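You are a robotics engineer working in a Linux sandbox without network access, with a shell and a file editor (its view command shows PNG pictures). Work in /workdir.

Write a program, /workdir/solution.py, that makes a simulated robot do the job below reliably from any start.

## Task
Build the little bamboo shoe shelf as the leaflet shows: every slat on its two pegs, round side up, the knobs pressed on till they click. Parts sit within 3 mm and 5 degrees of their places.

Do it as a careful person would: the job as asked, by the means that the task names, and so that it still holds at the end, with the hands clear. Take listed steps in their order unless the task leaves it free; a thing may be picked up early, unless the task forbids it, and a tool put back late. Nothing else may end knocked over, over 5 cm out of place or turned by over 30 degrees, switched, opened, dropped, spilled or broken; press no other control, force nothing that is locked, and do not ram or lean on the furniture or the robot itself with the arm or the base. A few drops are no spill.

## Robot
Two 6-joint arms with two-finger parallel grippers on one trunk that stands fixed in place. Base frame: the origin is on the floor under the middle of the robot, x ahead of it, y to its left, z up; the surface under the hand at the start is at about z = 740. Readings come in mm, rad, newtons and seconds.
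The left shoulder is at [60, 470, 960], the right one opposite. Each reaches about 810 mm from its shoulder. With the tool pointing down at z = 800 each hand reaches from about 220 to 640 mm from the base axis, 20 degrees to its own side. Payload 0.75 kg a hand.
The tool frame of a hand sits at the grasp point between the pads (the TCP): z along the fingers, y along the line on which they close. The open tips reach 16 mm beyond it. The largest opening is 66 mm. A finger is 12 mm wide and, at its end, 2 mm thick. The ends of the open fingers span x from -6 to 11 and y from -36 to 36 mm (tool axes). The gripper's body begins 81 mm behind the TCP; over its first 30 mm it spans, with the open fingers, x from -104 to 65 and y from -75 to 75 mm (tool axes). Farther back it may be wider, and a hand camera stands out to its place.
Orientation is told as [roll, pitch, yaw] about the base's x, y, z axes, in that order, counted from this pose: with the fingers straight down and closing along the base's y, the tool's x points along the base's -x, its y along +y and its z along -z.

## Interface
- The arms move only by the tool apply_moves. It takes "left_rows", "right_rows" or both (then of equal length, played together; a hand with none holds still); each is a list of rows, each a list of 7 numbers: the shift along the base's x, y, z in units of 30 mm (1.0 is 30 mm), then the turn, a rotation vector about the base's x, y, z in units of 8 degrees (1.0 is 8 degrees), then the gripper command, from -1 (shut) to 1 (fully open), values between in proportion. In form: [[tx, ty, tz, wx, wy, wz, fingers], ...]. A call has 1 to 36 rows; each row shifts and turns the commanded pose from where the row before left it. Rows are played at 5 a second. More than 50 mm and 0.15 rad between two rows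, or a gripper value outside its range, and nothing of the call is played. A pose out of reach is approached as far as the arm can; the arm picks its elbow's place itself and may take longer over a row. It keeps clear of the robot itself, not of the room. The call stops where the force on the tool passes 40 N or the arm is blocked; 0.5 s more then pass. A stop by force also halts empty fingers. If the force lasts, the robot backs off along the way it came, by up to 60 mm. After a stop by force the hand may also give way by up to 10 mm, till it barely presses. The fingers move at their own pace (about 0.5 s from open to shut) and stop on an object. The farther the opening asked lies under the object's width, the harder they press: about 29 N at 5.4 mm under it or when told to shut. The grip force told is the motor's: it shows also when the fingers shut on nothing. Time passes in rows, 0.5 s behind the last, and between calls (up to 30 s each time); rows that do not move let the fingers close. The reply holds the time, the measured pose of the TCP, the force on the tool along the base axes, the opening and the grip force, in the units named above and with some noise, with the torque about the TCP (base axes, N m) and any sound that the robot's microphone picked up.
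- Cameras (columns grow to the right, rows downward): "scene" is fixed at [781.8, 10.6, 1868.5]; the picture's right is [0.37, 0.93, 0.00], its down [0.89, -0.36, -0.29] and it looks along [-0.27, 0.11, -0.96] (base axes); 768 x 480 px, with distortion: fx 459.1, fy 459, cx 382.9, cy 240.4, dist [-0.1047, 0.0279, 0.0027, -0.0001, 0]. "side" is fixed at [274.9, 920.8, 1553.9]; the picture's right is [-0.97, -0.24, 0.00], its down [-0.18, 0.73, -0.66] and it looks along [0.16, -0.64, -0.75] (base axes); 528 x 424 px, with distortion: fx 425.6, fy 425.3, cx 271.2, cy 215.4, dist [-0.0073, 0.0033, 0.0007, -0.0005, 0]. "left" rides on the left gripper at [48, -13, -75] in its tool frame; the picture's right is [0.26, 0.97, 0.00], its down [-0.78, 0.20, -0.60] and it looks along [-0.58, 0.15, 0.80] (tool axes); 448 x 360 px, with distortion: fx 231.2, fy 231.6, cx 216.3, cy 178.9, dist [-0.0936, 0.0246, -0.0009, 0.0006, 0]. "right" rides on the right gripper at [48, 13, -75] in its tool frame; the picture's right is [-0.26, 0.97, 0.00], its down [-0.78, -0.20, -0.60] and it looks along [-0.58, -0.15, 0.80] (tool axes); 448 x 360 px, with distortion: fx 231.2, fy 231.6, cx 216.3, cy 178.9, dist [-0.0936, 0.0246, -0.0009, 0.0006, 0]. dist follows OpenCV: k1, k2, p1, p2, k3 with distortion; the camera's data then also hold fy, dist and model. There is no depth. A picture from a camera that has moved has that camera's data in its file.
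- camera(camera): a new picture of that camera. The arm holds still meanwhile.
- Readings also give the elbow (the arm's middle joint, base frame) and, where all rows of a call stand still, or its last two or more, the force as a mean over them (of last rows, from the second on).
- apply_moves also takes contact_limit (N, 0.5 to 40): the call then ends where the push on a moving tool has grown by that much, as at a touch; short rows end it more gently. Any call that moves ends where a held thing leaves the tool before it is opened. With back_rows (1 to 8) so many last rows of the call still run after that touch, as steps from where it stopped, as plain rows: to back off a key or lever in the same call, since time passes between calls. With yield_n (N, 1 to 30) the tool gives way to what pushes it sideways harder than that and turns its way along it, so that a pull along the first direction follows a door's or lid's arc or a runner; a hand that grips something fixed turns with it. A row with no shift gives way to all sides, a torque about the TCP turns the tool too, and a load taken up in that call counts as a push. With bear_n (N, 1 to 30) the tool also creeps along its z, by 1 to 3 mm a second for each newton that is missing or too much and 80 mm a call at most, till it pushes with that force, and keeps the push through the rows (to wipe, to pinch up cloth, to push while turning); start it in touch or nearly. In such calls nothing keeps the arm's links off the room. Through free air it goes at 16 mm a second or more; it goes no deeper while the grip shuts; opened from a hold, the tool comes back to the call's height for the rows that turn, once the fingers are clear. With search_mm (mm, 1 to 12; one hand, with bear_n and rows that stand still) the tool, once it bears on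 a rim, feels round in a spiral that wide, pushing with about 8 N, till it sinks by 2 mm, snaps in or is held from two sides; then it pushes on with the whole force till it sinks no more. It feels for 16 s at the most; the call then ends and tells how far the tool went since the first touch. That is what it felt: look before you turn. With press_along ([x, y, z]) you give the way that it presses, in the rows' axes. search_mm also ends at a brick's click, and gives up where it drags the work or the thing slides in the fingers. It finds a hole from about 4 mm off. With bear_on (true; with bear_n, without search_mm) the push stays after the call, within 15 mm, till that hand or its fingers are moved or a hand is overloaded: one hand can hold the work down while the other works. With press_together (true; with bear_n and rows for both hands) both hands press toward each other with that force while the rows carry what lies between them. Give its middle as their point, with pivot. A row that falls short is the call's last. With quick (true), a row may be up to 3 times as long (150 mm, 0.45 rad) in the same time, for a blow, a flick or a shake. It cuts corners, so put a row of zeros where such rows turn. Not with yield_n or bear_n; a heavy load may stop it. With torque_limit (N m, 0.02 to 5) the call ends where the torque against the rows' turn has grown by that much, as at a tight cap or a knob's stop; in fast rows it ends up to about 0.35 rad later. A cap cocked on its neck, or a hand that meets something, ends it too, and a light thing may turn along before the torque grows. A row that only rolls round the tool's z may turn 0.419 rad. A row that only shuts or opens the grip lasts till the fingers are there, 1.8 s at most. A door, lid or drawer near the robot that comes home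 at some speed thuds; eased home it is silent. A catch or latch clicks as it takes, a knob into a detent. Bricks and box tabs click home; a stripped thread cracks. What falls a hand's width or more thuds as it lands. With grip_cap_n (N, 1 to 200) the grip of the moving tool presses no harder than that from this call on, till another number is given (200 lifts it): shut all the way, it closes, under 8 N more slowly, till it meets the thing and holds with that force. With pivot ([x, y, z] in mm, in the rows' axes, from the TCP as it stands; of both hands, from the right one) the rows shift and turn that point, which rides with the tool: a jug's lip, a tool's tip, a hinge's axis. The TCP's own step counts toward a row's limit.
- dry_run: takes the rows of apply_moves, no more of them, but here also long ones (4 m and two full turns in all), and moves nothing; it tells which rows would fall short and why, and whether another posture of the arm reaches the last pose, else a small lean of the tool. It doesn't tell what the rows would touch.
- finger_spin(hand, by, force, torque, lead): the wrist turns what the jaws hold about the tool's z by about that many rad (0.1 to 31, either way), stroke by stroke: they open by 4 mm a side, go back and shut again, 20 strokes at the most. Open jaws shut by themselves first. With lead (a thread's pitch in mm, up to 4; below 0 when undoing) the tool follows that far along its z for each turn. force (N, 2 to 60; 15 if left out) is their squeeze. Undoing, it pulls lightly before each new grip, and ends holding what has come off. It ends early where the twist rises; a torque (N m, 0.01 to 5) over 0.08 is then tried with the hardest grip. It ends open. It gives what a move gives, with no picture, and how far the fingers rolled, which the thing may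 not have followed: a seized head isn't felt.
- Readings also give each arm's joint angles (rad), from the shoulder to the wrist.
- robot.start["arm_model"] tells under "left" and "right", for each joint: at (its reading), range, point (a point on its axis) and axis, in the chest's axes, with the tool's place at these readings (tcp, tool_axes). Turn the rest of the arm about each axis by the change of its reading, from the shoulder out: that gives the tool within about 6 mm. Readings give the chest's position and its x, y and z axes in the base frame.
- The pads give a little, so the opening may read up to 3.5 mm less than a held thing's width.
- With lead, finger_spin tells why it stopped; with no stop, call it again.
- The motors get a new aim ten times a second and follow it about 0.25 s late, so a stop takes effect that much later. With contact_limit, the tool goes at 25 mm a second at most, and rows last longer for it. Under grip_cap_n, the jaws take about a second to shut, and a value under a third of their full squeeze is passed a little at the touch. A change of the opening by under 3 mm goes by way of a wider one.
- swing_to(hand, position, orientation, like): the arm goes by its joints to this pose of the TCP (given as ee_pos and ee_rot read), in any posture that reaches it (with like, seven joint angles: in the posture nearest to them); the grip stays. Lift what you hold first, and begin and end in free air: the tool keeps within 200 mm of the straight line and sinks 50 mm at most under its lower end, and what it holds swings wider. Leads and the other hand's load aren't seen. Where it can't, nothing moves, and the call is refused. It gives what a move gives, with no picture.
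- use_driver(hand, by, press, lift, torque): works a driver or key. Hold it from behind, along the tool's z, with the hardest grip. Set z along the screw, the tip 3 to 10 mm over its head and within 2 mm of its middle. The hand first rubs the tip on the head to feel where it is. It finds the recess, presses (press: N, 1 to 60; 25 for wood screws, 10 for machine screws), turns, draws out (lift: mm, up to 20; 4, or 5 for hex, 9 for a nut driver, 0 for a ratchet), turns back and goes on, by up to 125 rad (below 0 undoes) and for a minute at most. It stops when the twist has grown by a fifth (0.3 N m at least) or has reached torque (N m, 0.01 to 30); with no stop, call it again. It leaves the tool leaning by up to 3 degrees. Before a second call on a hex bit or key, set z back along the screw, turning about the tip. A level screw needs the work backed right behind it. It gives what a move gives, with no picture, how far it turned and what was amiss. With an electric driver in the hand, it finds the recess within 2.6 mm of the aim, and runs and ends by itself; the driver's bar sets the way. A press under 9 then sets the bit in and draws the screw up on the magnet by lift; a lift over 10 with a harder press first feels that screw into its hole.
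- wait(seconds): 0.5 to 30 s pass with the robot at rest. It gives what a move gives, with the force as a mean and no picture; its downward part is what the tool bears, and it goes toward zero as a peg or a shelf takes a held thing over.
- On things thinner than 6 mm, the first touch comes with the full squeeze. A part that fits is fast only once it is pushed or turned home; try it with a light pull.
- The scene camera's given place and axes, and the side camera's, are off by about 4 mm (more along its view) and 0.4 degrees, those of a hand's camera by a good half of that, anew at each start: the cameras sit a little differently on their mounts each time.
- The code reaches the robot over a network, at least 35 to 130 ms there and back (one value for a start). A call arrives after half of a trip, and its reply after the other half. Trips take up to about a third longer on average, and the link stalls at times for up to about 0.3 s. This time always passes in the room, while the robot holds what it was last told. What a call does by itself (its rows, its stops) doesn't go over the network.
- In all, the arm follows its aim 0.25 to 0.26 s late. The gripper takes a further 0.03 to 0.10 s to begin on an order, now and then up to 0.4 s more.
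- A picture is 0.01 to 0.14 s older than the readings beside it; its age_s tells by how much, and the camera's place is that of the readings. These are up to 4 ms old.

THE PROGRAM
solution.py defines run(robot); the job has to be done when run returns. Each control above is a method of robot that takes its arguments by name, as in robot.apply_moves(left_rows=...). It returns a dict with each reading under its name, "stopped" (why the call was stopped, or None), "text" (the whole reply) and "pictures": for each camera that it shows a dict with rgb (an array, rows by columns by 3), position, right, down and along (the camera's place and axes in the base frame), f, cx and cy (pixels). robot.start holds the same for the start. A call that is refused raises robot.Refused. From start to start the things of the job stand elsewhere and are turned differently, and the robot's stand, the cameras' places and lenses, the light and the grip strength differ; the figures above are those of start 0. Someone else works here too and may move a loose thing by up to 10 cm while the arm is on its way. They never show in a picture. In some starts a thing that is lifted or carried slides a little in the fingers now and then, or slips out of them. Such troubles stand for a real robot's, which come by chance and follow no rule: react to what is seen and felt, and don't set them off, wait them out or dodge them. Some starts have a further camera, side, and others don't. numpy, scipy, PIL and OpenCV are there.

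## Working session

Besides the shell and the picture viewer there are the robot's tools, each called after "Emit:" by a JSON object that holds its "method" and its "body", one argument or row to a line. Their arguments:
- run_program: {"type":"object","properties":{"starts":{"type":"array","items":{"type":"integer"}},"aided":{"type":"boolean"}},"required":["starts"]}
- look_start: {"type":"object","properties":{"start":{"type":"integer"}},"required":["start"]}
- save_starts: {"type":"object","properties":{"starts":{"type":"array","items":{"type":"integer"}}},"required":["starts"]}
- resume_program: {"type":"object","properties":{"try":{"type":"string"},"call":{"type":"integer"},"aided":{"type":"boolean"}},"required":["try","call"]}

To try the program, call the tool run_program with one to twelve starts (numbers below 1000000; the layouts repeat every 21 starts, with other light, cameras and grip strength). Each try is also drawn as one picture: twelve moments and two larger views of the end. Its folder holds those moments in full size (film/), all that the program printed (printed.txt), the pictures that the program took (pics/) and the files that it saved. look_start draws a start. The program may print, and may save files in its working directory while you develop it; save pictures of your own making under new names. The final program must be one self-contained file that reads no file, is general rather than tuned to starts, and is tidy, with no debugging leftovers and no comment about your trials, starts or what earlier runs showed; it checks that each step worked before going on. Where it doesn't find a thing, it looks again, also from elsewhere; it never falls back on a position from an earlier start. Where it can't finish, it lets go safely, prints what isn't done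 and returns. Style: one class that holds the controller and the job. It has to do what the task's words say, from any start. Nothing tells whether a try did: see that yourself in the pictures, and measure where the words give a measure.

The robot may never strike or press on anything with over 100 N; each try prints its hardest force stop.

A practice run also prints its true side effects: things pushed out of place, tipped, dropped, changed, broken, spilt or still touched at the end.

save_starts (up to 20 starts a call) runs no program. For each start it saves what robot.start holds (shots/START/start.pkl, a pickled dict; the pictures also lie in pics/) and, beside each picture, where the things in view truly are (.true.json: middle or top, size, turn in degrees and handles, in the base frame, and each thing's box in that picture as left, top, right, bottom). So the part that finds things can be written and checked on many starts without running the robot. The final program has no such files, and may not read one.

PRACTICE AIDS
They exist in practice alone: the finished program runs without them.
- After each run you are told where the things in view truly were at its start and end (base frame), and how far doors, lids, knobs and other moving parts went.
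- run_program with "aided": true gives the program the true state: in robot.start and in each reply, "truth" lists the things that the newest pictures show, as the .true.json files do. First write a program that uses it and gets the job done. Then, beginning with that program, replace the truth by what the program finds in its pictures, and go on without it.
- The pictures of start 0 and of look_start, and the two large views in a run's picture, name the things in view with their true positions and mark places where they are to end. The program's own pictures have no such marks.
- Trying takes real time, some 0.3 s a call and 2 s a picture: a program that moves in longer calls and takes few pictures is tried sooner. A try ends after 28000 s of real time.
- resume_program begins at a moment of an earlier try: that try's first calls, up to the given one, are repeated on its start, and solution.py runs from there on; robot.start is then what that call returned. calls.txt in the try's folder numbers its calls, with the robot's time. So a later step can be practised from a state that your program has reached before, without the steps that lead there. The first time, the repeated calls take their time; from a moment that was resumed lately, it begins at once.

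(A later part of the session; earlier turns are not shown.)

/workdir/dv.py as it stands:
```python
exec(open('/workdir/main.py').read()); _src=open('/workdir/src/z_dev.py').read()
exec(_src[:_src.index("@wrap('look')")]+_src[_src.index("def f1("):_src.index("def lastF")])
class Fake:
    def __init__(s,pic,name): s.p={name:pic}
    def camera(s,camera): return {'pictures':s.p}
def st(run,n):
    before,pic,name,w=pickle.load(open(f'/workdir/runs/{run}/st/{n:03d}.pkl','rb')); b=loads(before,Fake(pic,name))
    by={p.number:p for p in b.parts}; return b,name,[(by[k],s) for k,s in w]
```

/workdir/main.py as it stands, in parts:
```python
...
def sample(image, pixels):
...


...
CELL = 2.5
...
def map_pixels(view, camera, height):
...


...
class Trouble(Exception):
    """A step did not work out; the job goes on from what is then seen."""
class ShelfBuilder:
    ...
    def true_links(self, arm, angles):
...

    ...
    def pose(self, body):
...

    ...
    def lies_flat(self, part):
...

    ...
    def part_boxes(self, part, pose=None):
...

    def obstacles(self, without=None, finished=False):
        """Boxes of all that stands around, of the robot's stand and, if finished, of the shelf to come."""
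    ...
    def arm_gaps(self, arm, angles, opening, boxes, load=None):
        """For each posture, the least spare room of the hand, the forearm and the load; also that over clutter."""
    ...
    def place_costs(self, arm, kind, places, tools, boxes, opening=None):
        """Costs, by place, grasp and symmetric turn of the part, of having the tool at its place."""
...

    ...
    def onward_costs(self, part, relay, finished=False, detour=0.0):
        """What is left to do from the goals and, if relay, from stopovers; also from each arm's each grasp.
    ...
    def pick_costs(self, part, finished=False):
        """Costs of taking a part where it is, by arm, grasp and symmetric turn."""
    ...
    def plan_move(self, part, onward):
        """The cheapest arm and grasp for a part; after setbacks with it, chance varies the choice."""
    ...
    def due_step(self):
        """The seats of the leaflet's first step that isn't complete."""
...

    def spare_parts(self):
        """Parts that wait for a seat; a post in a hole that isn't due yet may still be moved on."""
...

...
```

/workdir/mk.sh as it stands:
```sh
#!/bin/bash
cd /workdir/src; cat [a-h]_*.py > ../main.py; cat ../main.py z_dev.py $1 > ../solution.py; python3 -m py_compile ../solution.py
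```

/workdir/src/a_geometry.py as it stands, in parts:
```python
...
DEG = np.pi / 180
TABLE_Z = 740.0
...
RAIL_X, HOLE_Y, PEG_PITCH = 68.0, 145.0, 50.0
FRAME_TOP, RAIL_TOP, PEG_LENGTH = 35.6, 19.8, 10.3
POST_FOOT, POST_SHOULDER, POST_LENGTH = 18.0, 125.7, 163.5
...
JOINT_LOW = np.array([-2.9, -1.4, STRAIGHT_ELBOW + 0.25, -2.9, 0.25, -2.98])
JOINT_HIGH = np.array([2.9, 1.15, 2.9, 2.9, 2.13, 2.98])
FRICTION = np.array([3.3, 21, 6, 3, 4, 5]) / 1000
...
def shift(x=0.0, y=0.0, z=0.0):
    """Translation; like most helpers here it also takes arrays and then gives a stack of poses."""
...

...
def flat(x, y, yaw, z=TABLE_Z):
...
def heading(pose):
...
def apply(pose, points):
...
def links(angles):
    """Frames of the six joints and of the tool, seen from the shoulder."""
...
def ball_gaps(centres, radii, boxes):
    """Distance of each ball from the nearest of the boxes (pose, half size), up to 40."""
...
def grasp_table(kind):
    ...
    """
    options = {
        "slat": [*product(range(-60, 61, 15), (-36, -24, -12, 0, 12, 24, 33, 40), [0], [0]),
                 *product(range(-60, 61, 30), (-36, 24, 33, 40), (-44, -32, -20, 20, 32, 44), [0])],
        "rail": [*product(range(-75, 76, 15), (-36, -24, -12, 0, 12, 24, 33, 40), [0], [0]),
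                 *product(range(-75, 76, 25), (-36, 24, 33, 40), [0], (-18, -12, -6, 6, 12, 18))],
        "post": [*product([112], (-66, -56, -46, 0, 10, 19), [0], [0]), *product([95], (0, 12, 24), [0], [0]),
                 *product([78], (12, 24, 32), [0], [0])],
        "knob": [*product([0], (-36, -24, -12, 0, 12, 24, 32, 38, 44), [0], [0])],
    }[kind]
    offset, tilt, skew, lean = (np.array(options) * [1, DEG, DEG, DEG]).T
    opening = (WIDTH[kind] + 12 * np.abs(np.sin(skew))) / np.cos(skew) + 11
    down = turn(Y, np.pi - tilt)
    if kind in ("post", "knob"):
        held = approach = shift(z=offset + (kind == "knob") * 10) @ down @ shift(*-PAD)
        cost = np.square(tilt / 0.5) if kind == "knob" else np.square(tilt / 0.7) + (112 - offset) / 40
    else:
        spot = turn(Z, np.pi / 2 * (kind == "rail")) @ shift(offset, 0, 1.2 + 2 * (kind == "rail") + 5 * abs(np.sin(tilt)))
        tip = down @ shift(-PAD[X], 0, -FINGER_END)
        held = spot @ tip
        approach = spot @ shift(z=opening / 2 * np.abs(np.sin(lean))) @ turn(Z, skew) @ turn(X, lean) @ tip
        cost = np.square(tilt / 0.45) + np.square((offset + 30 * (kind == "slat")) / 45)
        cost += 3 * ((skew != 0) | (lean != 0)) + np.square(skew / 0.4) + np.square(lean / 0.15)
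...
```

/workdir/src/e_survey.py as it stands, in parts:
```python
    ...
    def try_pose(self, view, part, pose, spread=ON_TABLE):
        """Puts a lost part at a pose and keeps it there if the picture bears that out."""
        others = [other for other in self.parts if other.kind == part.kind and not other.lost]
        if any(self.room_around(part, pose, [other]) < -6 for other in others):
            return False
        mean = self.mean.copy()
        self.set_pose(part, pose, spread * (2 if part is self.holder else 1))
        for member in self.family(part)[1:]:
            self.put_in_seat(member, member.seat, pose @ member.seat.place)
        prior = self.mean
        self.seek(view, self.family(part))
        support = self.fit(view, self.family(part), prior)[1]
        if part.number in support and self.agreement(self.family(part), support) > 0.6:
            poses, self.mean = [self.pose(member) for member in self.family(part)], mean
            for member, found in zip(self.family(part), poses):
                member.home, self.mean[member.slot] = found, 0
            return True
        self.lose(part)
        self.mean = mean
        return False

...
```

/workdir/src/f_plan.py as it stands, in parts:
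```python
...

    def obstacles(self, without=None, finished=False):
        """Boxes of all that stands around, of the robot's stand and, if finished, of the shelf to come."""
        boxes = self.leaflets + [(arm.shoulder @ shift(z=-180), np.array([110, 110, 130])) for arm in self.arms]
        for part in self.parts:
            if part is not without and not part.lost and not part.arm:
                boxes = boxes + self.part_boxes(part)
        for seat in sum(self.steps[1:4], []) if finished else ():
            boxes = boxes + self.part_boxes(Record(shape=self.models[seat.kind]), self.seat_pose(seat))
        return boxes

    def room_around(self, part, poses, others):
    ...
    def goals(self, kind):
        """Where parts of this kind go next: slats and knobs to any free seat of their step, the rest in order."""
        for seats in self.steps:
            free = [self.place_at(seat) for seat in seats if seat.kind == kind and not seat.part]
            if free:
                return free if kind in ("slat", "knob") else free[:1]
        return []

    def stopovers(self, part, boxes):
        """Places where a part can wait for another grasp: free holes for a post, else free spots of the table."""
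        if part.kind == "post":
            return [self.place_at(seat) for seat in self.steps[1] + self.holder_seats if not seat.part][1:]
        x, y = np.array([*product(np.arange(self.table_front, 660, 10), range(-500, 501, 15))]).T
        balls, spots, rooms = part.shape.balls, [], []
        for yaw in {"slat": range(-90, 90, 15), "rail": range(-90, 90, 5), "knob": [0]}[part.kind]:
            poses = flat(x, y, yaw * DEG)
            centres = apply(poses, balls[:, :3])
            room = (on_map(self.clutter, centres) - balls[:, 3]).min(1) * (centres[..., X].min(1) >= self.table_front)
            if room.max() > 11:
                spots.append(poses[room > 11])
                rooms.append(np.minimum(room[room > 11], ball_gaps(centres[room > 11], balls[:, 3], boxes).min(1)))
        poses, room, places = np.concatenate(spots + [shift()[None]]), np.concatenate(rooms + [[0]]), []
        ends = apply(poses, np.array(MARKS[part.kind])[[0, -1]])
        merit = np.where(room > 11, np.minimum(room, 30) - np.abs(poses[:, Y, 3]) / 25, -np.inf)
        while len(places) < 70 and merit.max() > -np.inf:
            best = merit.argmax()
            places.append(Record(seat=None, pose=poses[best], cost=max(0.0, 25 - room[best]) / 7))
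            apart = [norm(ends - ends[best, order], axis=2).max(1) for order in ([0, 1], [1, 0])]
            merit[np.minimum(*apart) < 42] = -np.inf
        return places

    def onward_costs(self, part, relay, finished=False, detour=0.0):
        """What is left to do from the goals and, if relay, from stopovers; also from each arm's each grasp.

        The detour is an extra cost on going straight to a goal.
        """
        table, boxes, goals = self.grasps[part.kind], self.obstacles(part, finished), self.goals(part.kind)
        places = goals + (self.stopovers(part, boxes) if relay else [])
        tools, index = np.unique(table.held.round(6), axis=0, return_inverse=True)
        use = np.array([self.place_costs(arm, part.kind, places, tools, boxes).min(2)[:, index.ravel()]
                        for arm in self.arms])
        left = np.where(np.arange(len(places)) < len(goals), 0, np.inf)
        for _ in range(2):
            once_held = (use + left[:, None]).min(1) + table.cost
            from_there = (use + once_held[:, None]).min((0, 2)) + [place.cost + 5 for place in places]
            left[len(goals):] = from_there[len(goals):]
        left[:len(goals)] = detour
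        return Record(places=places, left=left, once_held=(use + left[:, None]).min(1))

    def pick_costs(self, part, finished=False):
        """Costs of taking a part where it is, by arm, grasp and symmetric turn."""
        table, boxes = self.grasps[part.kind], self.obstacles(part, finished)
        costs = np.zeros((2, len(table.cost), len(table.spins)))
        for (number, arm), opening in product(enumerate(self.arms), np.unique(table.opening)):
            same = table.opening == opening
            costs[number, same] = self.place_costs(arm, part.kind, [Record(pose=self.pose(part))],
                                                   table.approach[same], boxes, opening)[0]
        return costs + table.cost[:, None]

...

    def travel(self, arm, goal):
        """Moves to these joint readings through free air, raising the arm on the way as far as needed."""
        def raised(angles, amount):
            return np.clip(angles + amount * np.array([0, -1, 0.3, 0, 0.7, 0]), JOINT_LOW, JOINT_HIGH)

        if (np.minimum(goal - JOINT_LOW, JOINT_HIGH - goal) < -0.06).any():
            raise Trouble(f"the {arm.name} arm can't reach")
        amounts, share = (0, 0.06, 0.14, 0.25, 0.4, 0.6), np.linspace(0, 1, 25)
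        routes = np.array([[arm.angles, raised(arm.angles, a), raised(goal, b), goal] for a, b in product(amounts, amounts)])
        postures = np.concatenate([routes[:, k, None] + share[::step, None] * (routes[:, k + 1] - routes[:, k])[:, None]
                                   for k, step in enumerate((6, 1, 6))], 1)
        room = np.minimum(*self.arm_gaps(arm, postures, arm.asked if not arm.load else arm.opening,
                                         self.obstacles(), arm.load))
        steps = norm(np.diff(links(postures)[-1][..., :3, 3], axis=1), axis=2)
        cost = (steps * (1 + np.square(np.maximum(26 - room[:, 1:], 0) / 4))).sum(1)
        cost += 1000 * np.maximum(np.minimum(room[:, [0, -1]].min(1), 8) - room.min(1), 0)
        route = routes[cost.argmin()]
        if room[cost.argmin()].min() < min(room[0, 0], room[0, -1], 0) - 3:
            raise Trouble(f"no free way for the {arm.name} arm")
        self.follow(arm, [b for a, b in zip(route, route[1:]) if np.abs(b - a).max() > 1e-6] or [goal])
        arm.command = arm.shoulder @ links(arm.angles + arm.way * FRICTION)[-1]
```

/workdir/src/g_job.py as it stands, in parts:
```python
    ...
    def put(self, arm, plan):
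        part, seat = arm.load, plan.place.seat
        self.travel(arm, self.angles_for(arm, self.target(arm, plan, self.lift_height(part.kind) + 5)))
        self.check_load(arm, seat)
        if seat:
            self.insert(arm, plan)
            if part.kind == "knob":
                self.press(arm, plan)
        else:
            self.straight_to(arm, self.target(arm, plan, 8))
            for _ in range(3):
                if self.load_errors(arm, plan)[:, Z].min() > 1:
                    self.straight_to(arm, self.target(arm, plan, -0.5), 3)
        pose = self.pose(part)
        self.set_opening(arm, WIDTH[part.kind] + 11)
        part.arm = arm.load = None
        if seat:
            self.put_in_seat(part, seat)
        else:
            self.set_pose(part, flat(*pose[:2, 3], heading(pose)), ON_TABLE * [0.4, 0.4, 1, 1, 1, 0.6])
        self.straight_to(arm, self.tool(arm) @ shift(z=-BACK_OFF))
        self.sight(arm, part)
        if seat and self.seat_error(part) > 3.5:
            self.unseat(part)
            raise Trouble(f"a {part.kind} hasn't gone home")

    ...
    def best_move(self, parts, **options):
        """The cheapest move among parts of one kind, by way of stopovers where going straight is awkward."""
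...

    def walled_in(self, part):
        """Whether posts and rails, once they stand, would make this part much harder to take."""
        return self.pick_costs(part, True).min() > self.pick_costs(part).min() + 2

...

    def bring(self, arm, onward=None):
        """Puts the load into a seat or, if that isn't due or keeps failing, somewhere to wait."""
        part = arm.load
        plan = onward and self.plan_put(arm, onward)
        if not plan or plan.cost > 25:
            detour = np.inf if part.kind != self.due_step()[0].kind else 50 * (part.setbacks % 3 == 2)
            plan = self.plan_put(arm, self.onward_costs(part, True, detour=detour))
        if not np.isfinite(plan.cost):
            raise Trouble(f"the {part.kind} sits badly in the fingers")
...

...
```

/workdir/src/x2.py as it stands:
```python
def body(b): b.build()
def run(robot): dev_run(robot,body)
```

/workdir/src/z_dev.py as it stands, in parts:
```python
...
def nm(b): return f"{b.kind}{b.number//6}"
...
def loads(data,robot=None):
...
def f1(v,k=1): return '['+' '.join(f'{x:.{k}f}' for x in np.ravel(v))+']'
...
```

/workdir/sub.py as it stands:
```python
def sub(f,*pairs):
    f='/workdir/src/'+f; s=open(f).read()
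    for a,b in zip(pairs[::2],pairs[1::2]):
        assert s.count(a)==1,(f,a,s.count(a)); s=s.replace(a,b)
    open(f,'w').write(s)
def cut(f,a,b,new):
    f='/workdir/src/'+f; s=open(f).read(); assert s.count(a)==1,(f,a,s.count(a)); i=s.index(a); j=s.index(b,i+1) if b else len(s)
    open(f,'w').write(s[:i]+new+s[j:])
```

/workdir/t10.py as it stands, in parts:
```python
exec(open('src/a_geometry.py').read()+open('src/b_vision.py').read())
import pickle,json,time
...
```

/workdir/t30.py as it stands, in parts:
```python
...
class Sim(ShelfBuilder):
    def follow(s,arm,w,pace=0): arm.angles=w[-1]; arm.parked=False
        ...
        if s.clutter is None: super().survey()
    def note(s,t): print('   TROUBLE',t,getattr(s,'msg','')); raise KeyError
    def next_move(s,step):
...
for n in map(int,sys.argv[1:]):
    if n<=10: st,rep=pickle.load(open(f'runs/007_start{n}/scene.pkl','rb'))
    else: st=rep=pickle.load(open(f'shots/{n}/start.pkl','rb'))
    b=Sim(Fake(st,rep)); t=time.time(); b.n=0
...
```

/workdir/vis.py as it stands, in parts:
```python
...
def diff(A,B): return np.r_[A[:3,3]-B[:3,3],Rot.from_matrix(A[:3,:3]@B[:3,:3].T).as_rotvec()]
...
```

View /workdir/v/a.png

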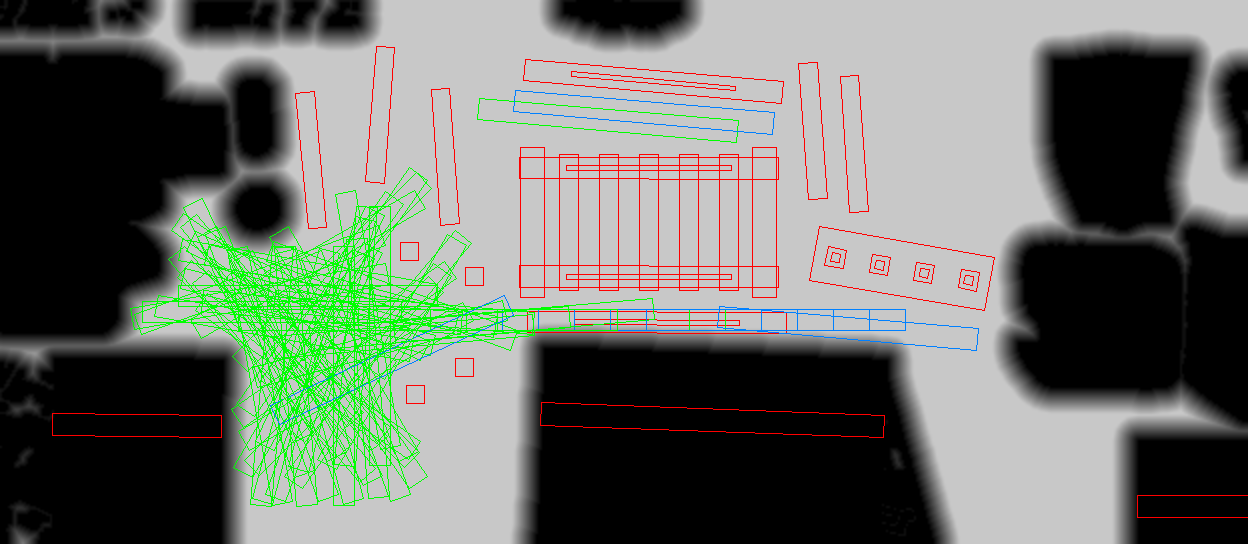

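```bash
cd /workdir; cat > e.py <<'E'
from sub import *
sub('f_plan.py','''        for seat in sum(self.steps[1:4], []) if finished else ():
''','''        earlier = {"rail": self.steps[1:2], "knob": self.steps[1:3], "slat": self.steps[1:4]}
        for seat in sum(earlier[without.kind], []) if finished else ():
''','if finished, of the shelf to come','if finished, of what is built before it',
'''            merit[np.minimum(*apart) < 42] = -np.inf
''','''            merit[np.minimum(*apart) < 42] = -np.inf
        deck = self.pose(self.frame) @ shift(z=FRAME_TOP + SLAT_TOP)
        if part.kind == "rail" and all(seat.part for seat in self.steps[0]):
            if ball_gaps(apply(shift(z=8) @ deck, balls[:, :3]), balls[:, 3], boxes).min() > 0:
                places.append(Record(seat=None, pose=deck, cost=1.0))
''','''free holes for a post, else free spots of the table."""''','''free holes for a post, else free spots of the table.

        A rail may also lie on the lower slats.
        """''')
sub('a_geometry.py','FRAME_TOP, RAIL_TOP, PEG_LENGTH = 35.6, 19.8, 10.3','FRAME_TOP, RAIL_TOP, SLAT_TOP, PEG_LENGTH = 35.6, 19.8, 8.4, 10.3')
sub('g_job.py','flat(*pose[:2, 3], heading(pose))','flat(*pose[:2, 3], heading(pose), plan.place.pose[Z, 3])')
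E
python3 e.py; ./mk.sh x2.py; export OMP_NUM_THREADS=1; (python3 t30.py 0 1 2 3 4 5 6 7 8 9 10 > /tmp/a.txt 2>&1 &  python3 t30.py 11 12 13 14 15 16 17 18 19 20 > /tmp/b.txt 2>&1; wait); cat /tmp/a.txt /tmp/b.txt
```

```text
0 frame [425 131] lost []
   6 k[576 33]L c9 t44 e0.9>T[420 340 0] e2.3
   16 k[631 -80]R c8 t-36 e0.9>T[250 145 0] e1.2
   TROUBLE no free way for the left arm s[349 -68]L c2 t24 e1.0
   moves 17 time 38 MB 145
1 frame [481 136] lost []
   6 r[648 125]L c15 t33 ln12 e0.9>T[412 445 45] e2.5
   15 k[625 -112]R c7 t32 e1.0>T[302 -5 0] e1.6
   17 k[676 -136]R c9 t38 e0.8>T[302 -5 0] e1.7
   TROUBLE no free way for the left arm s[397 -63]L c3 t33 e0.9
   moves 18 time 36 MB 157
2 frame [416 31] lost []
   6 r[549 44]L c11 t33 e0.8>T[416 31 0] e1.6
   16 k[495 -458]R c5 t0 e1.7>T[254 -5 0] e1.4
   moves 22 time 34 MB 157
3 frame [458 31] lost []
   TROUBLE no rail can be brought to its place r[282 37]L c3 t33 e2.0
   moves 10 time 33 MB 158
4 frame [488 130] lost []
   6 r[638 135]L c16 t24 ln12 e0.9>T[382 460 -35] e1.8
   15 k[563 -99]R c6 t24 e1.1>T[312 -5 0] e1.3
   17 k[614 -166]R c6 t-24 e1.1>T[312 -5 0] e1.4
   22 s[421 -274]R c6 t12 e1.5>T[312 -5 -90] e1.6
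   24 s[502 -222]R c6 t12 e1.7>T[312 -5 -90] e1.6
   moves 25 time 49 MB 161
5 frame [452 91] lost []
   6 r[603 89]L c11 t33 e0.9>T[452 91 -1] e1.7
   15 k[500 -132]R c5 t-12 e1.3>T[261 -5 0] e1.5
   17 k[617 -128]R c6 t32 e1.1>T[261 -5 0] e1.5
   23 s[447 -342]R c5 t0 e2.0>T[271 -5 -90] e1.5
   moves 24 time 49 MB 161
6 frame [451 87] lost []
   6 r[591 86]L c14 t24 ln12 e0.9>T[451 87 -1] e1.5
   15 k[514 -247]R c5 t0 e1.3>T[248 -95 0] e1.8
   17 k[532 -132]R c5 t-12 e1.2>T[308 40 0] e1.2
   23 s[667 -325]R c13 t-36 sk32 e1.0>T[278 -80 -75] e2.0
   moves 24 time 59 MB 161
7 frame [456 135] lost []
   6 r[591 131]L c10 t-24 e0.8>T[374 460 -20] e2.0
   15 k[609 -70]R c7 t-36 e1.0>T[244 -5 0] e1.7
   17 k[523 -349]R c5 t0 e1.5>T[244 -5 0] e1.4
   22 s[369 -262]R c5 t0 e2.1>T[264 -5 -90] e1.5
   24 s[573 -195]R c5 t0 e1.1>T[264 -5 -90] e1.6
   moves 25 time 66 MB 167
8 frame [421 87] lost []
   11 r[572 101]L c12 t-36 ln12 e0.9>f[-68 0] e2.1
   14 k[504 -228]R c5 t0 e1.3>T[246 -5 0] e1.4
   16 k[454 -191]R c5 t0 e1.5>T[246 -5 0] e1.4
   22 s[495 -339]R c5 t0 e1.7>T[246 -5 -90] e1.5
   moves 23 time 48 MB 167
9 frame [425 188] lost []
   14 k[508 -195]R c5 t0 e1.2>T[248 -5 0] e1.4
   16 k[543 -262]R c5 t0 e1.2>T[248 -5 0] e1.4
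   20 s[717 490]L c9 t-36 sk-44 e1.0>f[0 -100] e1.5
   21 s[339 -190]R c5 t0 e2.0>T[248 -5 -90] e1.5
   23 s[367 -252]R c5 t0 e2.1>T[248 -5 -90] e1.5
   moves 24 time 54 MB 168
10 frame [450 145] lost []
   TROUBLE no rail can be brought to its place r[296 53]L c1 t-12 e1.8
   moves 10 time 31 MB 168
11 frame [430 99] lost []
   TROUBLE no rail can be brought to its place r[293 122]L c1 t-12 e2.1
   moves 10 time 35 MB 146
12 frame [490 142] lost []
   TROUBLE no rail can be brought to its place r[347 135]L c2 t-24 e1.2
   moves 10 time 29 MB 155
13 frame [496 132] lost []
   6 r[655 130]L c19 t24 ln18 e0.8>T[496 132 -0] e1.4
   15 k[657 -190]R c7 t32 e1.0>T[315 -5 0] e1.6
   TROUBLE no knob can be brought to its place k[315 -5]L c0 t0 e1.2
   moves 16 time 41 MB 156
14 frame [440 85] lost []
   6 r[591 70]L c11 t33 e0.9>T[315 310 -20] e2.2
   TROUBLE no rail can be brought to its place r[315 310]L c1 t-24 e2.3
   moves 11 time 30 MB 165
15 frame [477 -56] lost []
   6 p[650 183]L c8 t-46 e1.3>f[-68 145] e1.7
   12 r[640 -136]R c10 t33 ln-12 e1.0>f[-68 0] e1.8
   16 k[546 -332]R c6 t0 e1.3>T[308 -50 0] e1.5
   22 s[371 296]L c9 t40 e1.2>f[0 0] e0.6
   moves 22 time 32 MB 165
16 frame [442 125] lost []
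   TROUBLE no rail can be brought to its place r[284 142]L c1 t-12 e2.2
   moves 10 time 30 MB 165
17 frame [430 80] lost []
   11 r[593 98]L c11 t24 ln-6 e0.8>f[-68 0] e1.9
   15 k[673 -165]R c8 t38 e1.0>T[256 130 0] e1.1
   20 s[372 -178]R c8 t40 e2.2>f[0 0] e0.7
   21 s[368 -227]R c6 t0 e2.0>T[256 -5 -90] e1.5
   moves 22 time 54 MB 165
18 frame [439 134] lost []
   TROUBLE no rail can be brought to its place r[288 134]L c1 t-12 e1.6
   moves 10 time 41 MB 166
19 frame [451 37] lost []
   6 r[584 21]R c20 t33 ln-12 e0.8>T[451 37 -2] e1.4
   7 k[630 -95]R c9 t32 e0.8>T[247 -20 0] e1.8
   17 k[592 -449]R c5 t0 e1.2>T[247 -20 0] e1.5
   moves 23 time 54 MB 166
20 frame [434 -27] lost []
   6 r[574 -31]R c16 t24 ln-12 e0.8>T[434 -27 -2] e1.4
   17 k[652 -438]R c6 t12 e1.0>T[268 -5 0] e1.6
   moves 23 time 46 MB 166
```

```bash
cd /workdir; cat > t32.py <<'E'
exec(open('dv.py').read())
for n in sys.argv[1:]:
  b=loads(pickle.load(open(f'v/sim{n}.pkl','rb'))); print('==',n,f1(b.pose(b.frame)[:2,3],0),'holder',f1(b.pose(b.holder)[:2,3],0),'front',b.table_front)
  for p in b.spare_parts():
    if p.kind!='rail': continue
    P=b.pick_costs(p); a,c=P.min(),b.pick_costs(p,True).min(); print(nm(p),f1([*b.pose(p)[:2,3],heading(b.pose(p))/DEG],0),f1([a,c]))
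    if c>a+2:
        t=b.grasps['rail']; o=b.onward_costs(p,True,True,np.inf); m=b.plan_move(p,o); print(len(o.places),np.isfinite(o.left).sum(),m.cost,'deck',f1(o.places[-1].pose[:3,3]),o.left[-1])
        deck=o.places[-1]
        for k in np.argsort(P.ravel())[:6]:
            ar,g,s=np.unravel_index(k,P.shape); G=t.held[g]
            if P.ravel()[k]<99: print('   ',ar,f1(G[:3,3],0),round(np.arccos(-G[2,2])*np.sign(-G[2,0]-G[2,1])/DEG),round(t.lean[g]/DEG),s,f1(P.ravel()[k]),'onward',f1(o.once_held[ar,g]),[f1(b.place_costs(b.arms[ar],'rail',[deck],G[None],b.obstacles(p,f))) for f in (0,1)])
E
python3 t32.py 3 10 11 12 14 16 18
```

```text
== 3 [458 31] holder [516 347] front 250.19405195906776
rail29 [282 37 -5] [0.0 0.0]
rail30 [583 41 -0] [9.9 inf]
72 63 inf deck [458.1 31.1 784.0] 8.863071460595684
    0 [-0 -31 22] 33 6 1 [9.9] onward [inf] ['[inf 0.0]', '[inf inf]']
== 10 [450 145] holder [590 450] front 294.57075422061934
rail29 [632 143 -1] [7.9 9.5]
rail30 [296 53 1] [0.8 0.8]
== 11 [430 99] holder [530 401] front 271.2823626361367
rail29 [574 66 -0] [4.0 6.0]
rail30 [293 122 1] [0.8 0.8]
== 12 [490 142] holder [632 437] front 304.2640988492227
rail29 [627 138 -1] [7.6 8.7]
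rail30 [347 135 0] [0.8 0.8]
== 14 [440 85] holder [518 387] front 255.30524583985536
rail29 [591 70 4] [4.6 8.3]
46 32 10.547854572020302 deck [440.0 85.0 784.0] 7.003427283235083
    0 [-0 -66 22] 33 0 1 [4.6] onward [6.0] ['[inf 0.0]', '[inf inf]']
    0 [-0 -51 22] 33 0 1 [4.7] onward [6.0] ['[inf 0.2]', '[inf inf]']
    0 [0 43 17] -36 0 0 [4.7] onward [6.0] ['[0.0 inf]', '[inf inf]']
    0 [0 85 19] -24 0 0 [5.0] onward [6.0] ['[0.0 inf]', '[inf inf]']
    0 [0 70 19] -24 0 0 [5.1] onward [6.0] ['[0.0 inf]', '[inf inf]']
    0 [-0 -78 22] 24 0 1 [5.3] onward [6.0] ['[inf 0.0]', '[inf inf]']
rail30 [510 87 -0] [inf inf]
== 16 [442 125] holder [522 437] front 279.5081598685931
rail29 [618 120 1] [7.1 8.1]
rail30 [284 142 5] [0.6 0.6]
== 18 [439 134] holder [520 440] front 249.55564163287636
rail29 [581 133 -0] [2.1 2.8]
rail30 [288 134 2] [0.8 0.8]
```

```bash
cd /workdir; cat > e.py <<'E'
from sub import *
sub('f_plan.py','''        earlier = {"rail": self.steps[1:2], "knob": self.steps[1:3], "slat": self.steps[1:4]}
        for seat in sum(earlier[without.kind], []) if finished else ():
''','''        for seat in coming:
''','def obstacles(self, without=None, finished=False):','def obstacles(self, without=None, coming=()):',
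'''of the robot's stand and, if finished, of what is built before it."""''','''of the robot's stand and of the parts that will fill the coming seats."""''',
'''slats and knobs to any free seat of their step, the rest in order."""''','''posts fill their seats in order, the others any seat of their step."""''',
'return free if kind in ("slat", "knob") else free[:1]','return free[:1] if kind == "post" else free',
'def pick_costs(self, part, finished=False):','def pick_costs(self, part, coming=()):','table, boxes = self.grasps[part.kind], self.obstacles(part, finished)','table, boxes = self.grasps[part.kind], self.obstacles(part, coming)')
cut('f_plan.py','    def onward_costs','    def pick_costs','''    def use_costs(self, kind, places, boxes):
        """Costs, by arm, place and grasp, of setting a part down or taking it up again."""
        tools, index = np.unique(self.grasps[kind].held.round(6), axis=0, return_inverse=True)
        return np.array([self.place_costs(arm, kind, places, tools, boxes).min(2)[:, index.ravel()] for arm in self.arms])

    def onward_costs(self, part, relay, coming=(), detour=0.0):
        """What is left to do from the goals and, if relay, from stopovers; also from each arm's each grasp.

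        The part waits at its stopover till the coming seats are filled. Going straight to a goal costs the detour.
        """
        boxes, goals = self.obstacles(part, coming), self.goals(part.kind)
        places = goals + (self.stopovers(part, boxes) if relay else [])
        use, left = self.use_costs(part.kind, places, boxes), np.where(np.arange(len(places)) < len(goals), 0, np.inf)
        for _ in range(2):
            once_held = (use + left[:, None]).min(1) + self.grasps[part.kind].cost
            from_there = (use + once_held[:, None]).min((0, 2)) + [place.cost + 5 for place in places]
            left[len(goals):] = from_there[len(goals):]
        left[:len(goals)] = detour
        use = self.use_costs(part.kind, places, self.obstacles(part)) if coming else use
        return Record(places=places, left=left, once_held=(use + left[:, None]).min(1))

''')
cut('g_job.py','    def walled_in','    def bring','''    def walled_in(self, part, coming):
        """Whether this part would be much harder to take once the coming seats are filled."""
        return self.pick_costs(part, coming).min() > self.pick_costs(part).min() + 2

    def next_move(self, step):
        """Strays go first, then parts that the shelf would wall in; before the posts, these are moved away."""
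        spare = sorted(self.spare_parts(), key=lambda part: part.setbacks)
        due = [part for part in spare if part.kind == step[0].kind]
        posts, rails, knobs = self.steps[1:4]
        move = self.best_move([part for part in due if not part.seat and not self.lies_flat(part)])
        if not move and step is not posts:
            coming = [seat for seat in posts + rails + knobs if not seat.part]
            move = self.best_move([part for part in due if coming and self.walled_in(part, coming)])
        for part in spare if step is posts and not any(seat.part for seat in posts) else ():
            coming = {"rail": posts, "knob": posts + rails, "slat": posts + rails + knobs}.get(part.kind)
            if not move and coming and self.walled_in(part, coming):
                move = self.best_move([part], coming=coming, detour=np.inf)
        move = move or self.best_move(due)
        if not move:
            raise Trouble(f"no {step[0].kind} can be brought to its place")
        return move

''')
sub('e_survey.py','''        others = [other for other in self.parts if other.kind == part.kind and not other.lost]
        if any(self.room_around(part, pose, [other]) < -6 for other in others):
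            return False
''','''        others = [other for other in self.parts if not other.lost and not other.arm]
        if pose[Z, 3] == TABLE_Z and self.room_around(part, pose, others) < -9:
            return False
''')
sub('f_plan.py','''            raise Trouble(f"no free way''','''            self.why = (arm, postures, room, cost)
            raise Trouble(f"no free way''')
E
python3 e.py; ./mk.sh x2.py; sed -i "s/^    def note(s,t): print('   TROUBLE',t,getattr(s,'msg','')); raise KeyError/    def note(s,t): print('   TROUBLE',t,getattr(s,'msg','')); dump(s,f'{n}t'); raise KeyError/" t30.py; export OMP_NUM_THREADS=1; (python3 t30.py 0 1 3 10 11 > /tmp/a.txt 2>&1 &  python3 t30.py 12 13 14 16 18 > /tmp/b.txt 2>&1; wait); cat /tmp/a.txt /tmp/b.txt
```

```text
0 frame [425 131] lost []
   6 k[576 33]L c9 t44 e0.9>T[420 340 0] e2.3
   16 k[631 -80]R c8 t-36 e0.9>T[250 145 0] e1.2
   TROUBLE no free way for the left arm s[349 -68]L c2 t24 e1.0
   moves 17 time 37 MB 145
1 frame [481 136] lost []
   6 r[648 125]L c14 t33 ln12 e0.9>T[412 445 45] e2.5
   15 k[625 -112]R c7 t32 e1.0>T[302 -5 0] e1.6
   17 k[676 -136]R c9 t38 e0.8>T[302 -5 0] e1.7
   TROUBLE no free way for the left arm s[397 -63]L c3 t33 e0.9
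   moves 18 time 38 MB 159
3 frame [458 31] lost []
   6 r[583 41]L c16 t33 ln6 e0.8>T[458 31 -0] e1.4
   15 k[494 -268]R c7 t44 e2.0>f[-68 145] e0.6
   16 k[526 -187]R c5 t0 e1.1>T[260 -5 0] e1.4
   moves 22 time 47 MB 161
10 frame [450 145] lost []
   11 r[632 143]L c10 t24 ln12 e0.7>f[68 0] e1.2
   14 k[707 -230]R c8 t-36 e0.9>T[315 -35 0] e1.8
   TROUBLE no knob can be brought to its place k[315 -35]L c0 t12 e1.1
   moves 15 time 38 MB 161
11 frame [430 99] lost []
   14 k[638 -151]R c7 t32 e1.0>T[271 -50 0] e1.6
   16 k[525 -138]R c5 t-12 e1.2>T[291 -5 0] e1.2
   TROUBLE no slat can be brought to its place s[381 -108]R c3 t33 e1.9
   moves 20 time 51 MB 161
12 frame [490 142] lost []
   11 r[627 138]L c10 t24 ln12 e0.8>f[68 0] e0.9
   TROUBLE no knob can be brought to its place k[697 -168]R c5 t44 e0.9
   moves 13 time 33 MB 145
13 frame [496 132] lost []
   6 r[655 130]L c17 t24 ln12 e0.8>T[496 132 -0] e1.5
   15 k[657 -190]R c7 t32 e1.0>T[315 -5 0] e1.6
   TROUBLE no knob can be brought to its place k[315 -5]L c0 t0 e1.2
   moves 16 time 38 MB 154
14 frame [440 85] lost []
   6 r[591 70]L c10 t33 e0.9>T[315 310 -20] e2.2
   TROUBLE no rail can be brought to its place r[315 310]L c0 t0 e2.3
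   moves 11 time 39 MB 162
16 frame [442 125] lost []
   10 r[618 120]L c8 t33 e0.8>f[68 0] e1.4
   14 k[692 -195]R c14 t44 e1.0>T[330 55 0] e1.5
   16 k[523 -207]R c12 t0 e1.2>T[300 -200 0] e2.1
   TROUBLE no free way for the left arm s[361 -77]L c3 t24 e0.8
   moves 18 time 44 MB 162
18 frame [439 134] lost []
   14 k[663 -181]R c7 t32 e1.0>T[250 -65 0] e1.9
   TROUBLE no knob can be brought to its place k[250 -65]L c0 t-12 e1.2
   moves 15 time 39 MB 164
```

```bash
cd /workdir; cat > t33.py <<'E'
exec(open('dv.py').read())
for n in sys.argv[1:]:
  b=loads(pickle.load(open(f'v/sim{n}t.pkl','rb'))); step=b.due_step(); kind=step[0].kind; t=b.grasps[kind]; print('==',n,kind,f1([*b.pose(b.frame)[:2,3],heading(b.pose(b.frame))/DEG],0))
  if hasattr(b,'why'):
    arm,post,room,cost=b.why; k=cost.argmin(); print(k,f1(room[k],0),'best min',room.min(1).max()); j=room[k].argmin(); q=post[k,j]; print(f1(post[k,0],2),f1(q,2),f1(post[k,-1],2),f1(b.true_links(arm,q)[-1][:3,3],0),arm.load and 1)
    for p in b.parts:
        if not p.lost and not p.arm:
            r=b.arm_gaps(arm,q[None],arm.opening,b.part_boxes(p),arm.load)[0][0]
            if r<2: print('  ',nm(p),f1(b.pose(p)[:3,3],0),r)
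    continue
  goals=b.goals(kind); boxes=b.obstacles(); use=b.use_costs(kind,goals,boxes); use0=b.use_costs(kind,goals,[])
  for i,g in enumerate(goals): print('  goal',f1(g.pose[:3,3],0),f1((use[:,i]+t.cost).min(1)),'free',f1((use0[:,i]+t.cost).min(1)))
  for p in b.spare_parts():
    if p.kind==kind: print('  ',nm(p),f1(b.pose(p)[:3,3],0),f1(b.pick_costs(p).min((1,2))))
E
python3 t33.py 0 1 16 10 11 12 13 14 18
```

```text
== 0 slat [425 131 -3]
25 [9 18 6 -8 18 18 18 18 18 19 20 21 23 26 28 30 32 32 32 32 32 32 32 32 32 32 32 32 32 32 32 32 29 23 18] best min -8.27584285736084
[-1.28 0.97 0.97 0.45 1.12 -1.46] [-1.28 0.67 1.06 0.45 1.33 -1.46] [-1.02 0.35 1.49 0.39 1.09 -1.12] [296 -32 933] 1
   post26 [350 -11 758] -2.475842666625976
   rail29 [357 134 883] 1.358575630187989
   knob41 [350 -11 903] -8.27584285736084
== 1 slat [481 136 -3]
25 [21 21 2 -11 24 24 24 24 24 24 25 25 27 29 30 32 32 32 32 32 32 32 32 32 32 32 32 32 32 32 32 32 29 24 18] best min -10.63760871887207
[-1.25 1.01 0.94 0.62 1.10 -1.54] [-1.25 0.71 1.03 0.62 1.31 -1.54] [-0.97 0.39 1.47 0.55 0.98 -1.16] [344 -28 937] 1
   post26 [406 -5 758] -3.8012315750122063
   knob42 [406 -5 903] -10.63760871887207
== 16 slat [442 125 -3]
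25 [13 22 8 -5 21 21 22 22 22 22 23 23 24 26 28 30 32 32 32 32 32 32 32 32 32 32 32 32 32 32 32 32 29 23 18] best min -4.987569046020507
[-1.27 1.03 0.85 0.44 1.17 -1.42] [-1.27 0.73 0.94 0.44 1.38 -1.42] [-1.00 0.39 1.42 0.38 1.11 -1.08] [307 -43 936] 1
   knob41 [367 -16 903] -4.987569046020507
== 10 knob [450 145 -3]
  goal [389 293 903] [0.0 inf] free [0.0 inf]
   knob43 [682 90 740] [inf inf]
== 11 slat [430 99 -0]
  goal [430 149 903] [0.0 inf] free [0.0 inf]
  goal [430 199 903] [0.0 inf] free [0.0 inf]
   slat33 [371 -344 740] [inf 0.0]
   slat40 [378 -232 740] [inf 0.1]
== 12 knob [490 142 -0]
  goal [558 286 903] [0.2 inf] free [0.2 inf]
  goal [422 287 903] [0.0 inf] free [0.0 inf]
   knob41 [713 124 740] [inf inf]
   knob42 [684 -88 740] [inf inf]
== 13 knob [496 132 -0]
  goal [565 277 903] [0.2 inf] free [0.2 inf]
   knob41 [711 -164 740] [inf inf]
== 14 rail [440 85 0]
  goal [508 85 883] [1.0 6.3] free [1.0 6.3]
   rail30 [510 87 740] [inf inf]
== 18 knob [439 134 -0]
  goal [371 279 903] [0.0 inf] free [0.0 inf]
   knob44 [620 68 740] [inf inf]
```

```bash
cd /workdir; cat > t34.py <<'E'
exec(open('dv.py').read())
ims=[]
for n in map(int,sys.argv[1:]):
    b=loads(pickle.load(open(f'v/sim{n}.pkl','rb')))
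    pic=(pickle.load(open(f'runs/007_start{n}/scene.pkl','rb'))[1] if n<=10 else pickle.load(open(f'shots/{n}/start.pkl','rb')))['pictures']['scene']
    v=Record(picture=pic); im=sample(pic['rgb'],map_pixels(v,b.pose(b.cameras['scene']),10))[:,:,::-1]; im=cv2.resize(im,None,fx=1.5,fy=1.5,interpolation=cv2.INTER_CUBIC).copy()
    px=lambda p:(int((p[1]+780)/CELL*1.5),int((p[0]-180)/CELL*1.5))
    for p in b.parts:
        if p.kind=='knob': cv2.circle(im,px(b.pose(p)[:2,3]),12,(0,255,0))
    cv2.line(im,px((b.table_front,-700)),px((b.table_front,700)),(255,0,255)); cv2.putText(im,str(n),(4,16),0,.6,(0,255,255),2); ims.append(im)
cv2.imwrite('v/a.png',np.vstack([np.hstack(ims[i:i+2]) for i in range(0,len(ims),2)]))
E
python3 t34.py 10 12 13 18 0 7
```

```text
(no output)
```

View /workdir/v/a.png

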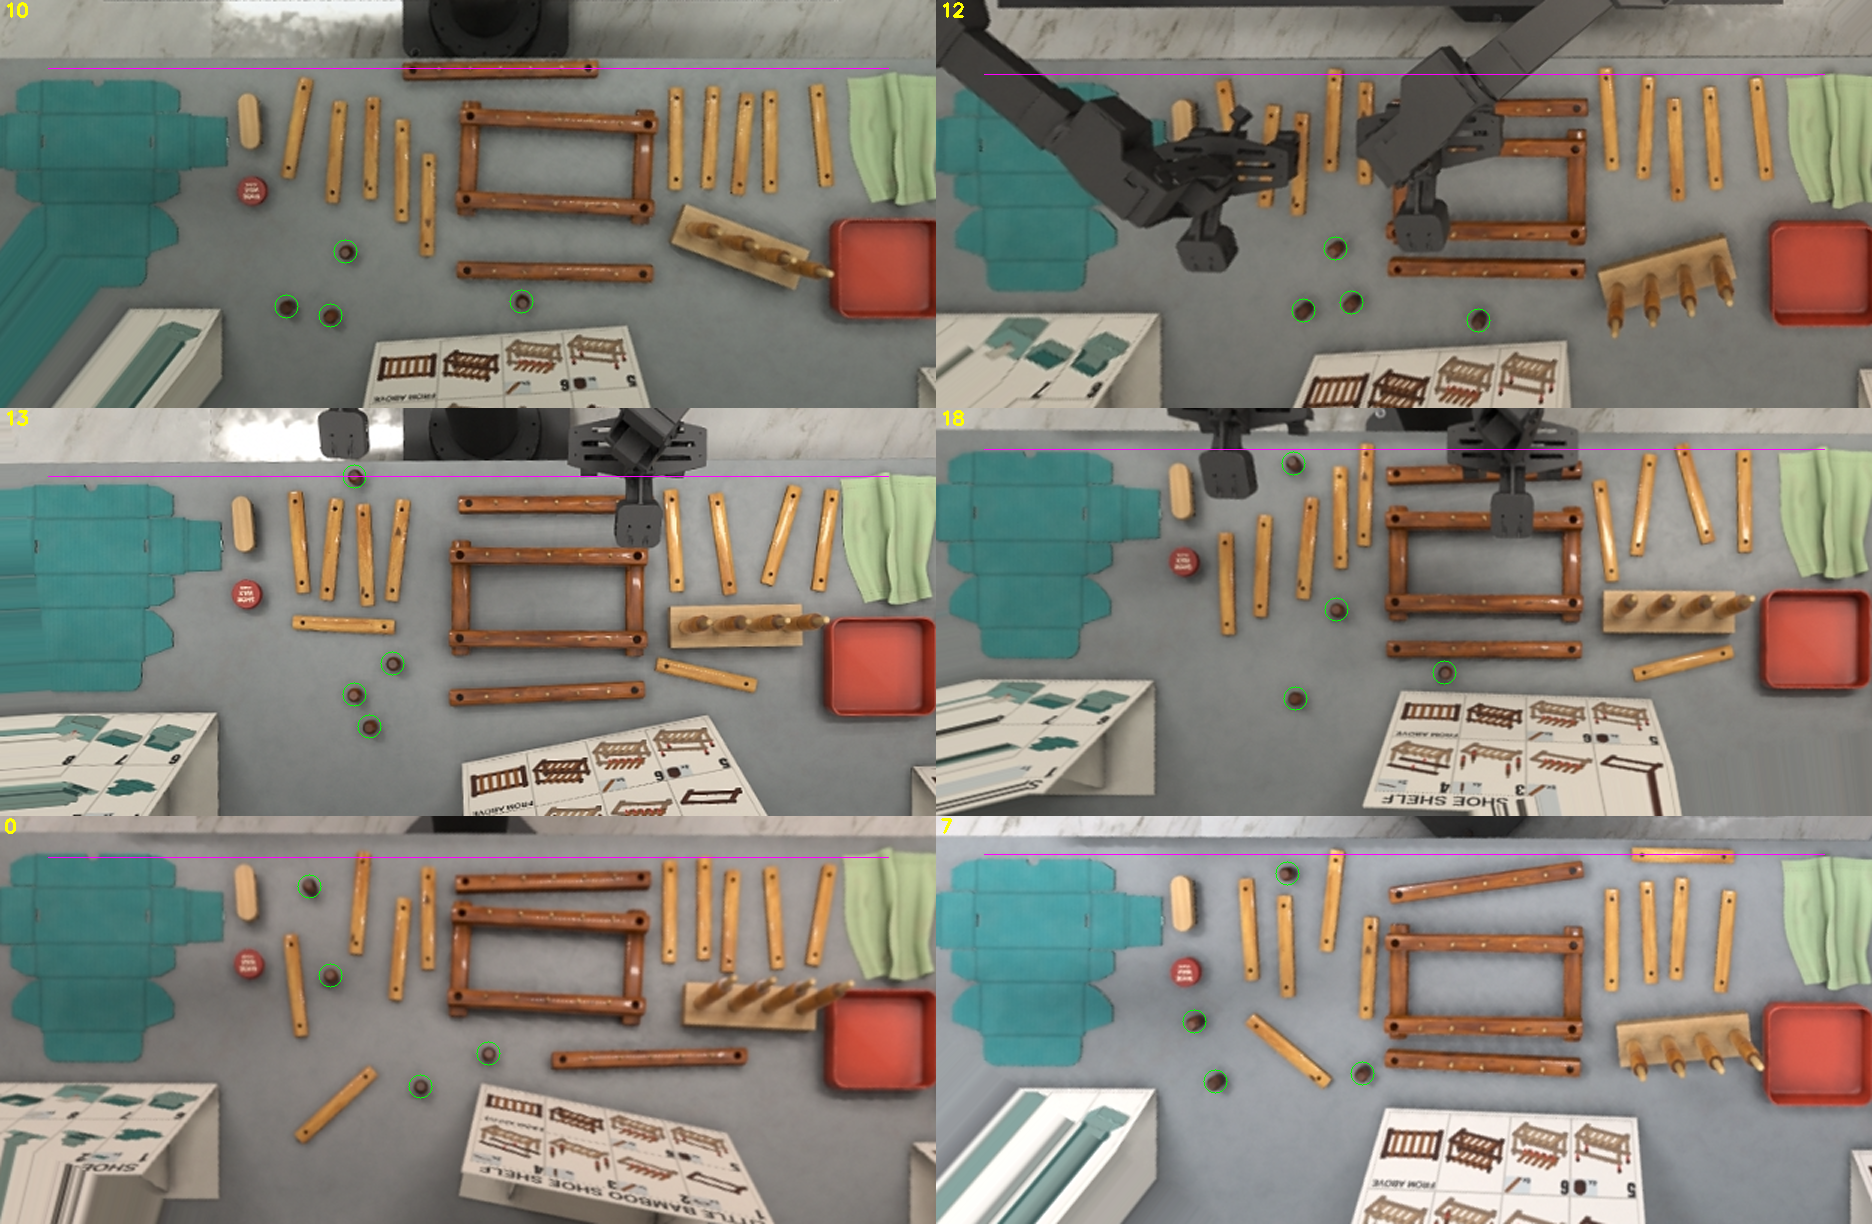

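```bash
cd /workdir; cat > e.py <<'E'
from sub import *
sub('a_geometry.py','''[*product([0], (-36, -24, -12, 0, 12, 24, 32, 38, 44), [0], [0])]''','''[*product([10], (-36, -24, -12, 0, 12, 24, 32, 38), [0], [0]),
                 *product([14], (-42, 44, 48, 52, 56), [0], [0])]''','shift(z=offset + (kind == "knob") * 10)','shift(z=offset)')
cut('f_plan.py','    def travel',None,'''    def travel(self, arm, goal):
        """Moves to these joint readings through free air, raising the arm or going round as far as needed."""
        if (np.minimum(goal - JOINT_LOW, JOINT_HIGH - goal) < -0.06).any():
            raise Trouble(f"the {arm.name} arm can't reach")
        amounts = np.array([*product((0, 0.06, 0.14, 0.25, 0.4, 0.6), repeat=2)])[..., None]
        ends, boxes, best = np.array([arm.angles, goal]), self.obstacles(), Record(cost=np.inf)
        for scatter in (0, 0.4, 0.4, 0.7, 0.7, 1, 1):
            ways = [0, -1, 0.3, 0, 0.7, 0] + scatter * self.random.standard_normal((len(amounts), 2, 6))
            vias = np.clip(ends + amounts * ways, np.minimum(JOINT_LOW, ends), np.maximum(JOINT_HIGH, ends))
            routes = np.concatenate([0 * vias[:, :1] + arm.angles, vias, 0 * vias[:, :1] + goal], 1)
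            postures = np.concatenate([np.linspace(routes[:, leg], routes[:, leg + 1], count, axis=1)
                                       for leg, count in enumerate((14, 30, 14))], 1)
            room = np.minimum(*self.arm_gaps(arm, postures, arm.opening if arm.load else arm.asked, boxes, arm.load))
            steps = norm(np.diff(links(postures)[-1][..., :3, 3], axis=1), axis=2)
            squeeze = np.maximum(np.minimum(room[:, [0, -1]].min(1), 10) - room.min(1), 0)
            cost = (steps * (1 + np.square(np.maximum(26 - room[:, 1:], 0) / 4))).sum(1) + 1000 * squeeze
            k = cost.argmin()
            if cost[k] < best.cost:
                best = Record(cost=cost[k], route=routes[k], squeeze=squeeze[k], room=room[k].min())
            if best.squeeze < 1.5:
                break
        if best.squeeze > 3 and best.room < 0:
            raise Trouble(f"no free way for the {arm.name} arm")
        self.follow(arm, [b for a, b in zip(best.route, best.route[1:]) if np.abs(b - a).max() > 1e-6] or [goal])
        arm.command = arm.shoulder @ links(arm.angles + arm.way * FRICTION)[-1]

''')
E
python3 e.py; ./mk.sh x2.py; cat > t35.py <<'E'
exec(open('dv.py').read())
for n in range(21):
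  try: b=loads(pickle.load(open(f'v/sim{n}.pkl','rb')))
  except Exception: continue
  posts,rails,knobs=b.steps[1:4]
  for p in b.spare_parts():
    if p.kind=='post': continue
    P=b.pick_costs(p); a=P.min(); c=b.pick_costs(p,posts+rails*(p.kind!='rail')).min()
    if a>6 or c>6:
        out=[]
        if a>15:
          for o in b.spare_parts():
            if o is not p and norm(b.pose(o)[:2,3]-b.pose(p)[:2,3])<300:
                o.lost=True; x=b.pick_costs(p).min(); o.lost=False
                if x<a-2: out.append(f'{nm(o)}:{x:.0f}')
        ar,g,s=np.unravel_index(P.argmin(),P.shape); G=b.grasps[p.kind].held[g]
        print(n,nm(p),f1(b.pose(p)[:2,3],0),f1([a,c]),'tilt',round(np.arccos(-G[2,2])/DEG),out)
E
export OMP_NUM_THREADS=1; python3 t35.py
```

```text
0 slat35 [659 -222] [7.2 7.2] tilt 33 []
0 knob44 [576 33] [3.9 inf] tilt 44 []
1 rail30 [648 125] [9.0 11.7] tilt 33 []
1 slat40 [669 -278] [8.8 8.8] tilt 33 []
2 rail30 [549 44] [3.4 9.3] tilt 33 []
3 rail30 [583 41] [9.9 inf] tilt 33 []
4 rail29 [638 135] [8.6 inf] tilt 24 []
4 slat31 [695 476] [6.4 6.4] tilt 24 []
5 rail29 [603 89] [3.7 7.7] tilt 33 []
6 rail29 [591 86] [7.0 9.6] tilt 24 []
6 slat40 [667 -325] [7.5 7.5] tilt 36 []
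9 slat40 [717 490] [9.4 9.4] tilt 36 []
10 rail29 [632 143] [7.9 9.5] tilt 24 []
10 knob43 [682 90] [inf inf] tilt 36 []
11 slat31 [610 351] [10.4 11.0] tilt 33 []
12 rail29 [627 138] [7.6 8.7] tilt 24 []
12 knob41 [713 124] [inf inf] tilt 36 []
12 knob42 [684 -88] [inf inf] tilt 36 []
13 rail29 [655 130] [10.4 inf] tilt 33 []
13 slat31 [624 397] [7.1 7.1] tilt 12 []
13 knob41 [711 -164] [6.6 6.6] tilt 48 []
14 rail29 [591 70] [4.6 8.3] tilt 33 []
14 rail30 [510 87] [inf inf] tilt 36 []
14 slat38 [601 397] [6.0 6.0] tilt 33 []
15 rail29 [640 -136] [8.4 9.1] tilt 24 []
16 rail29 [618 120] [7.1 8.1] tilt 24 []
18 knob44 [620 68] [inf inf] tilt 36 ['rail29:4']
19 rail29 [584 21] [9.4 inf] tilt 33 []
19 knob43 [630 -95] [3.7 inf] tilt 32 []
20 rail30 [574 -31] [6.3 inf] tilt 40 []
```

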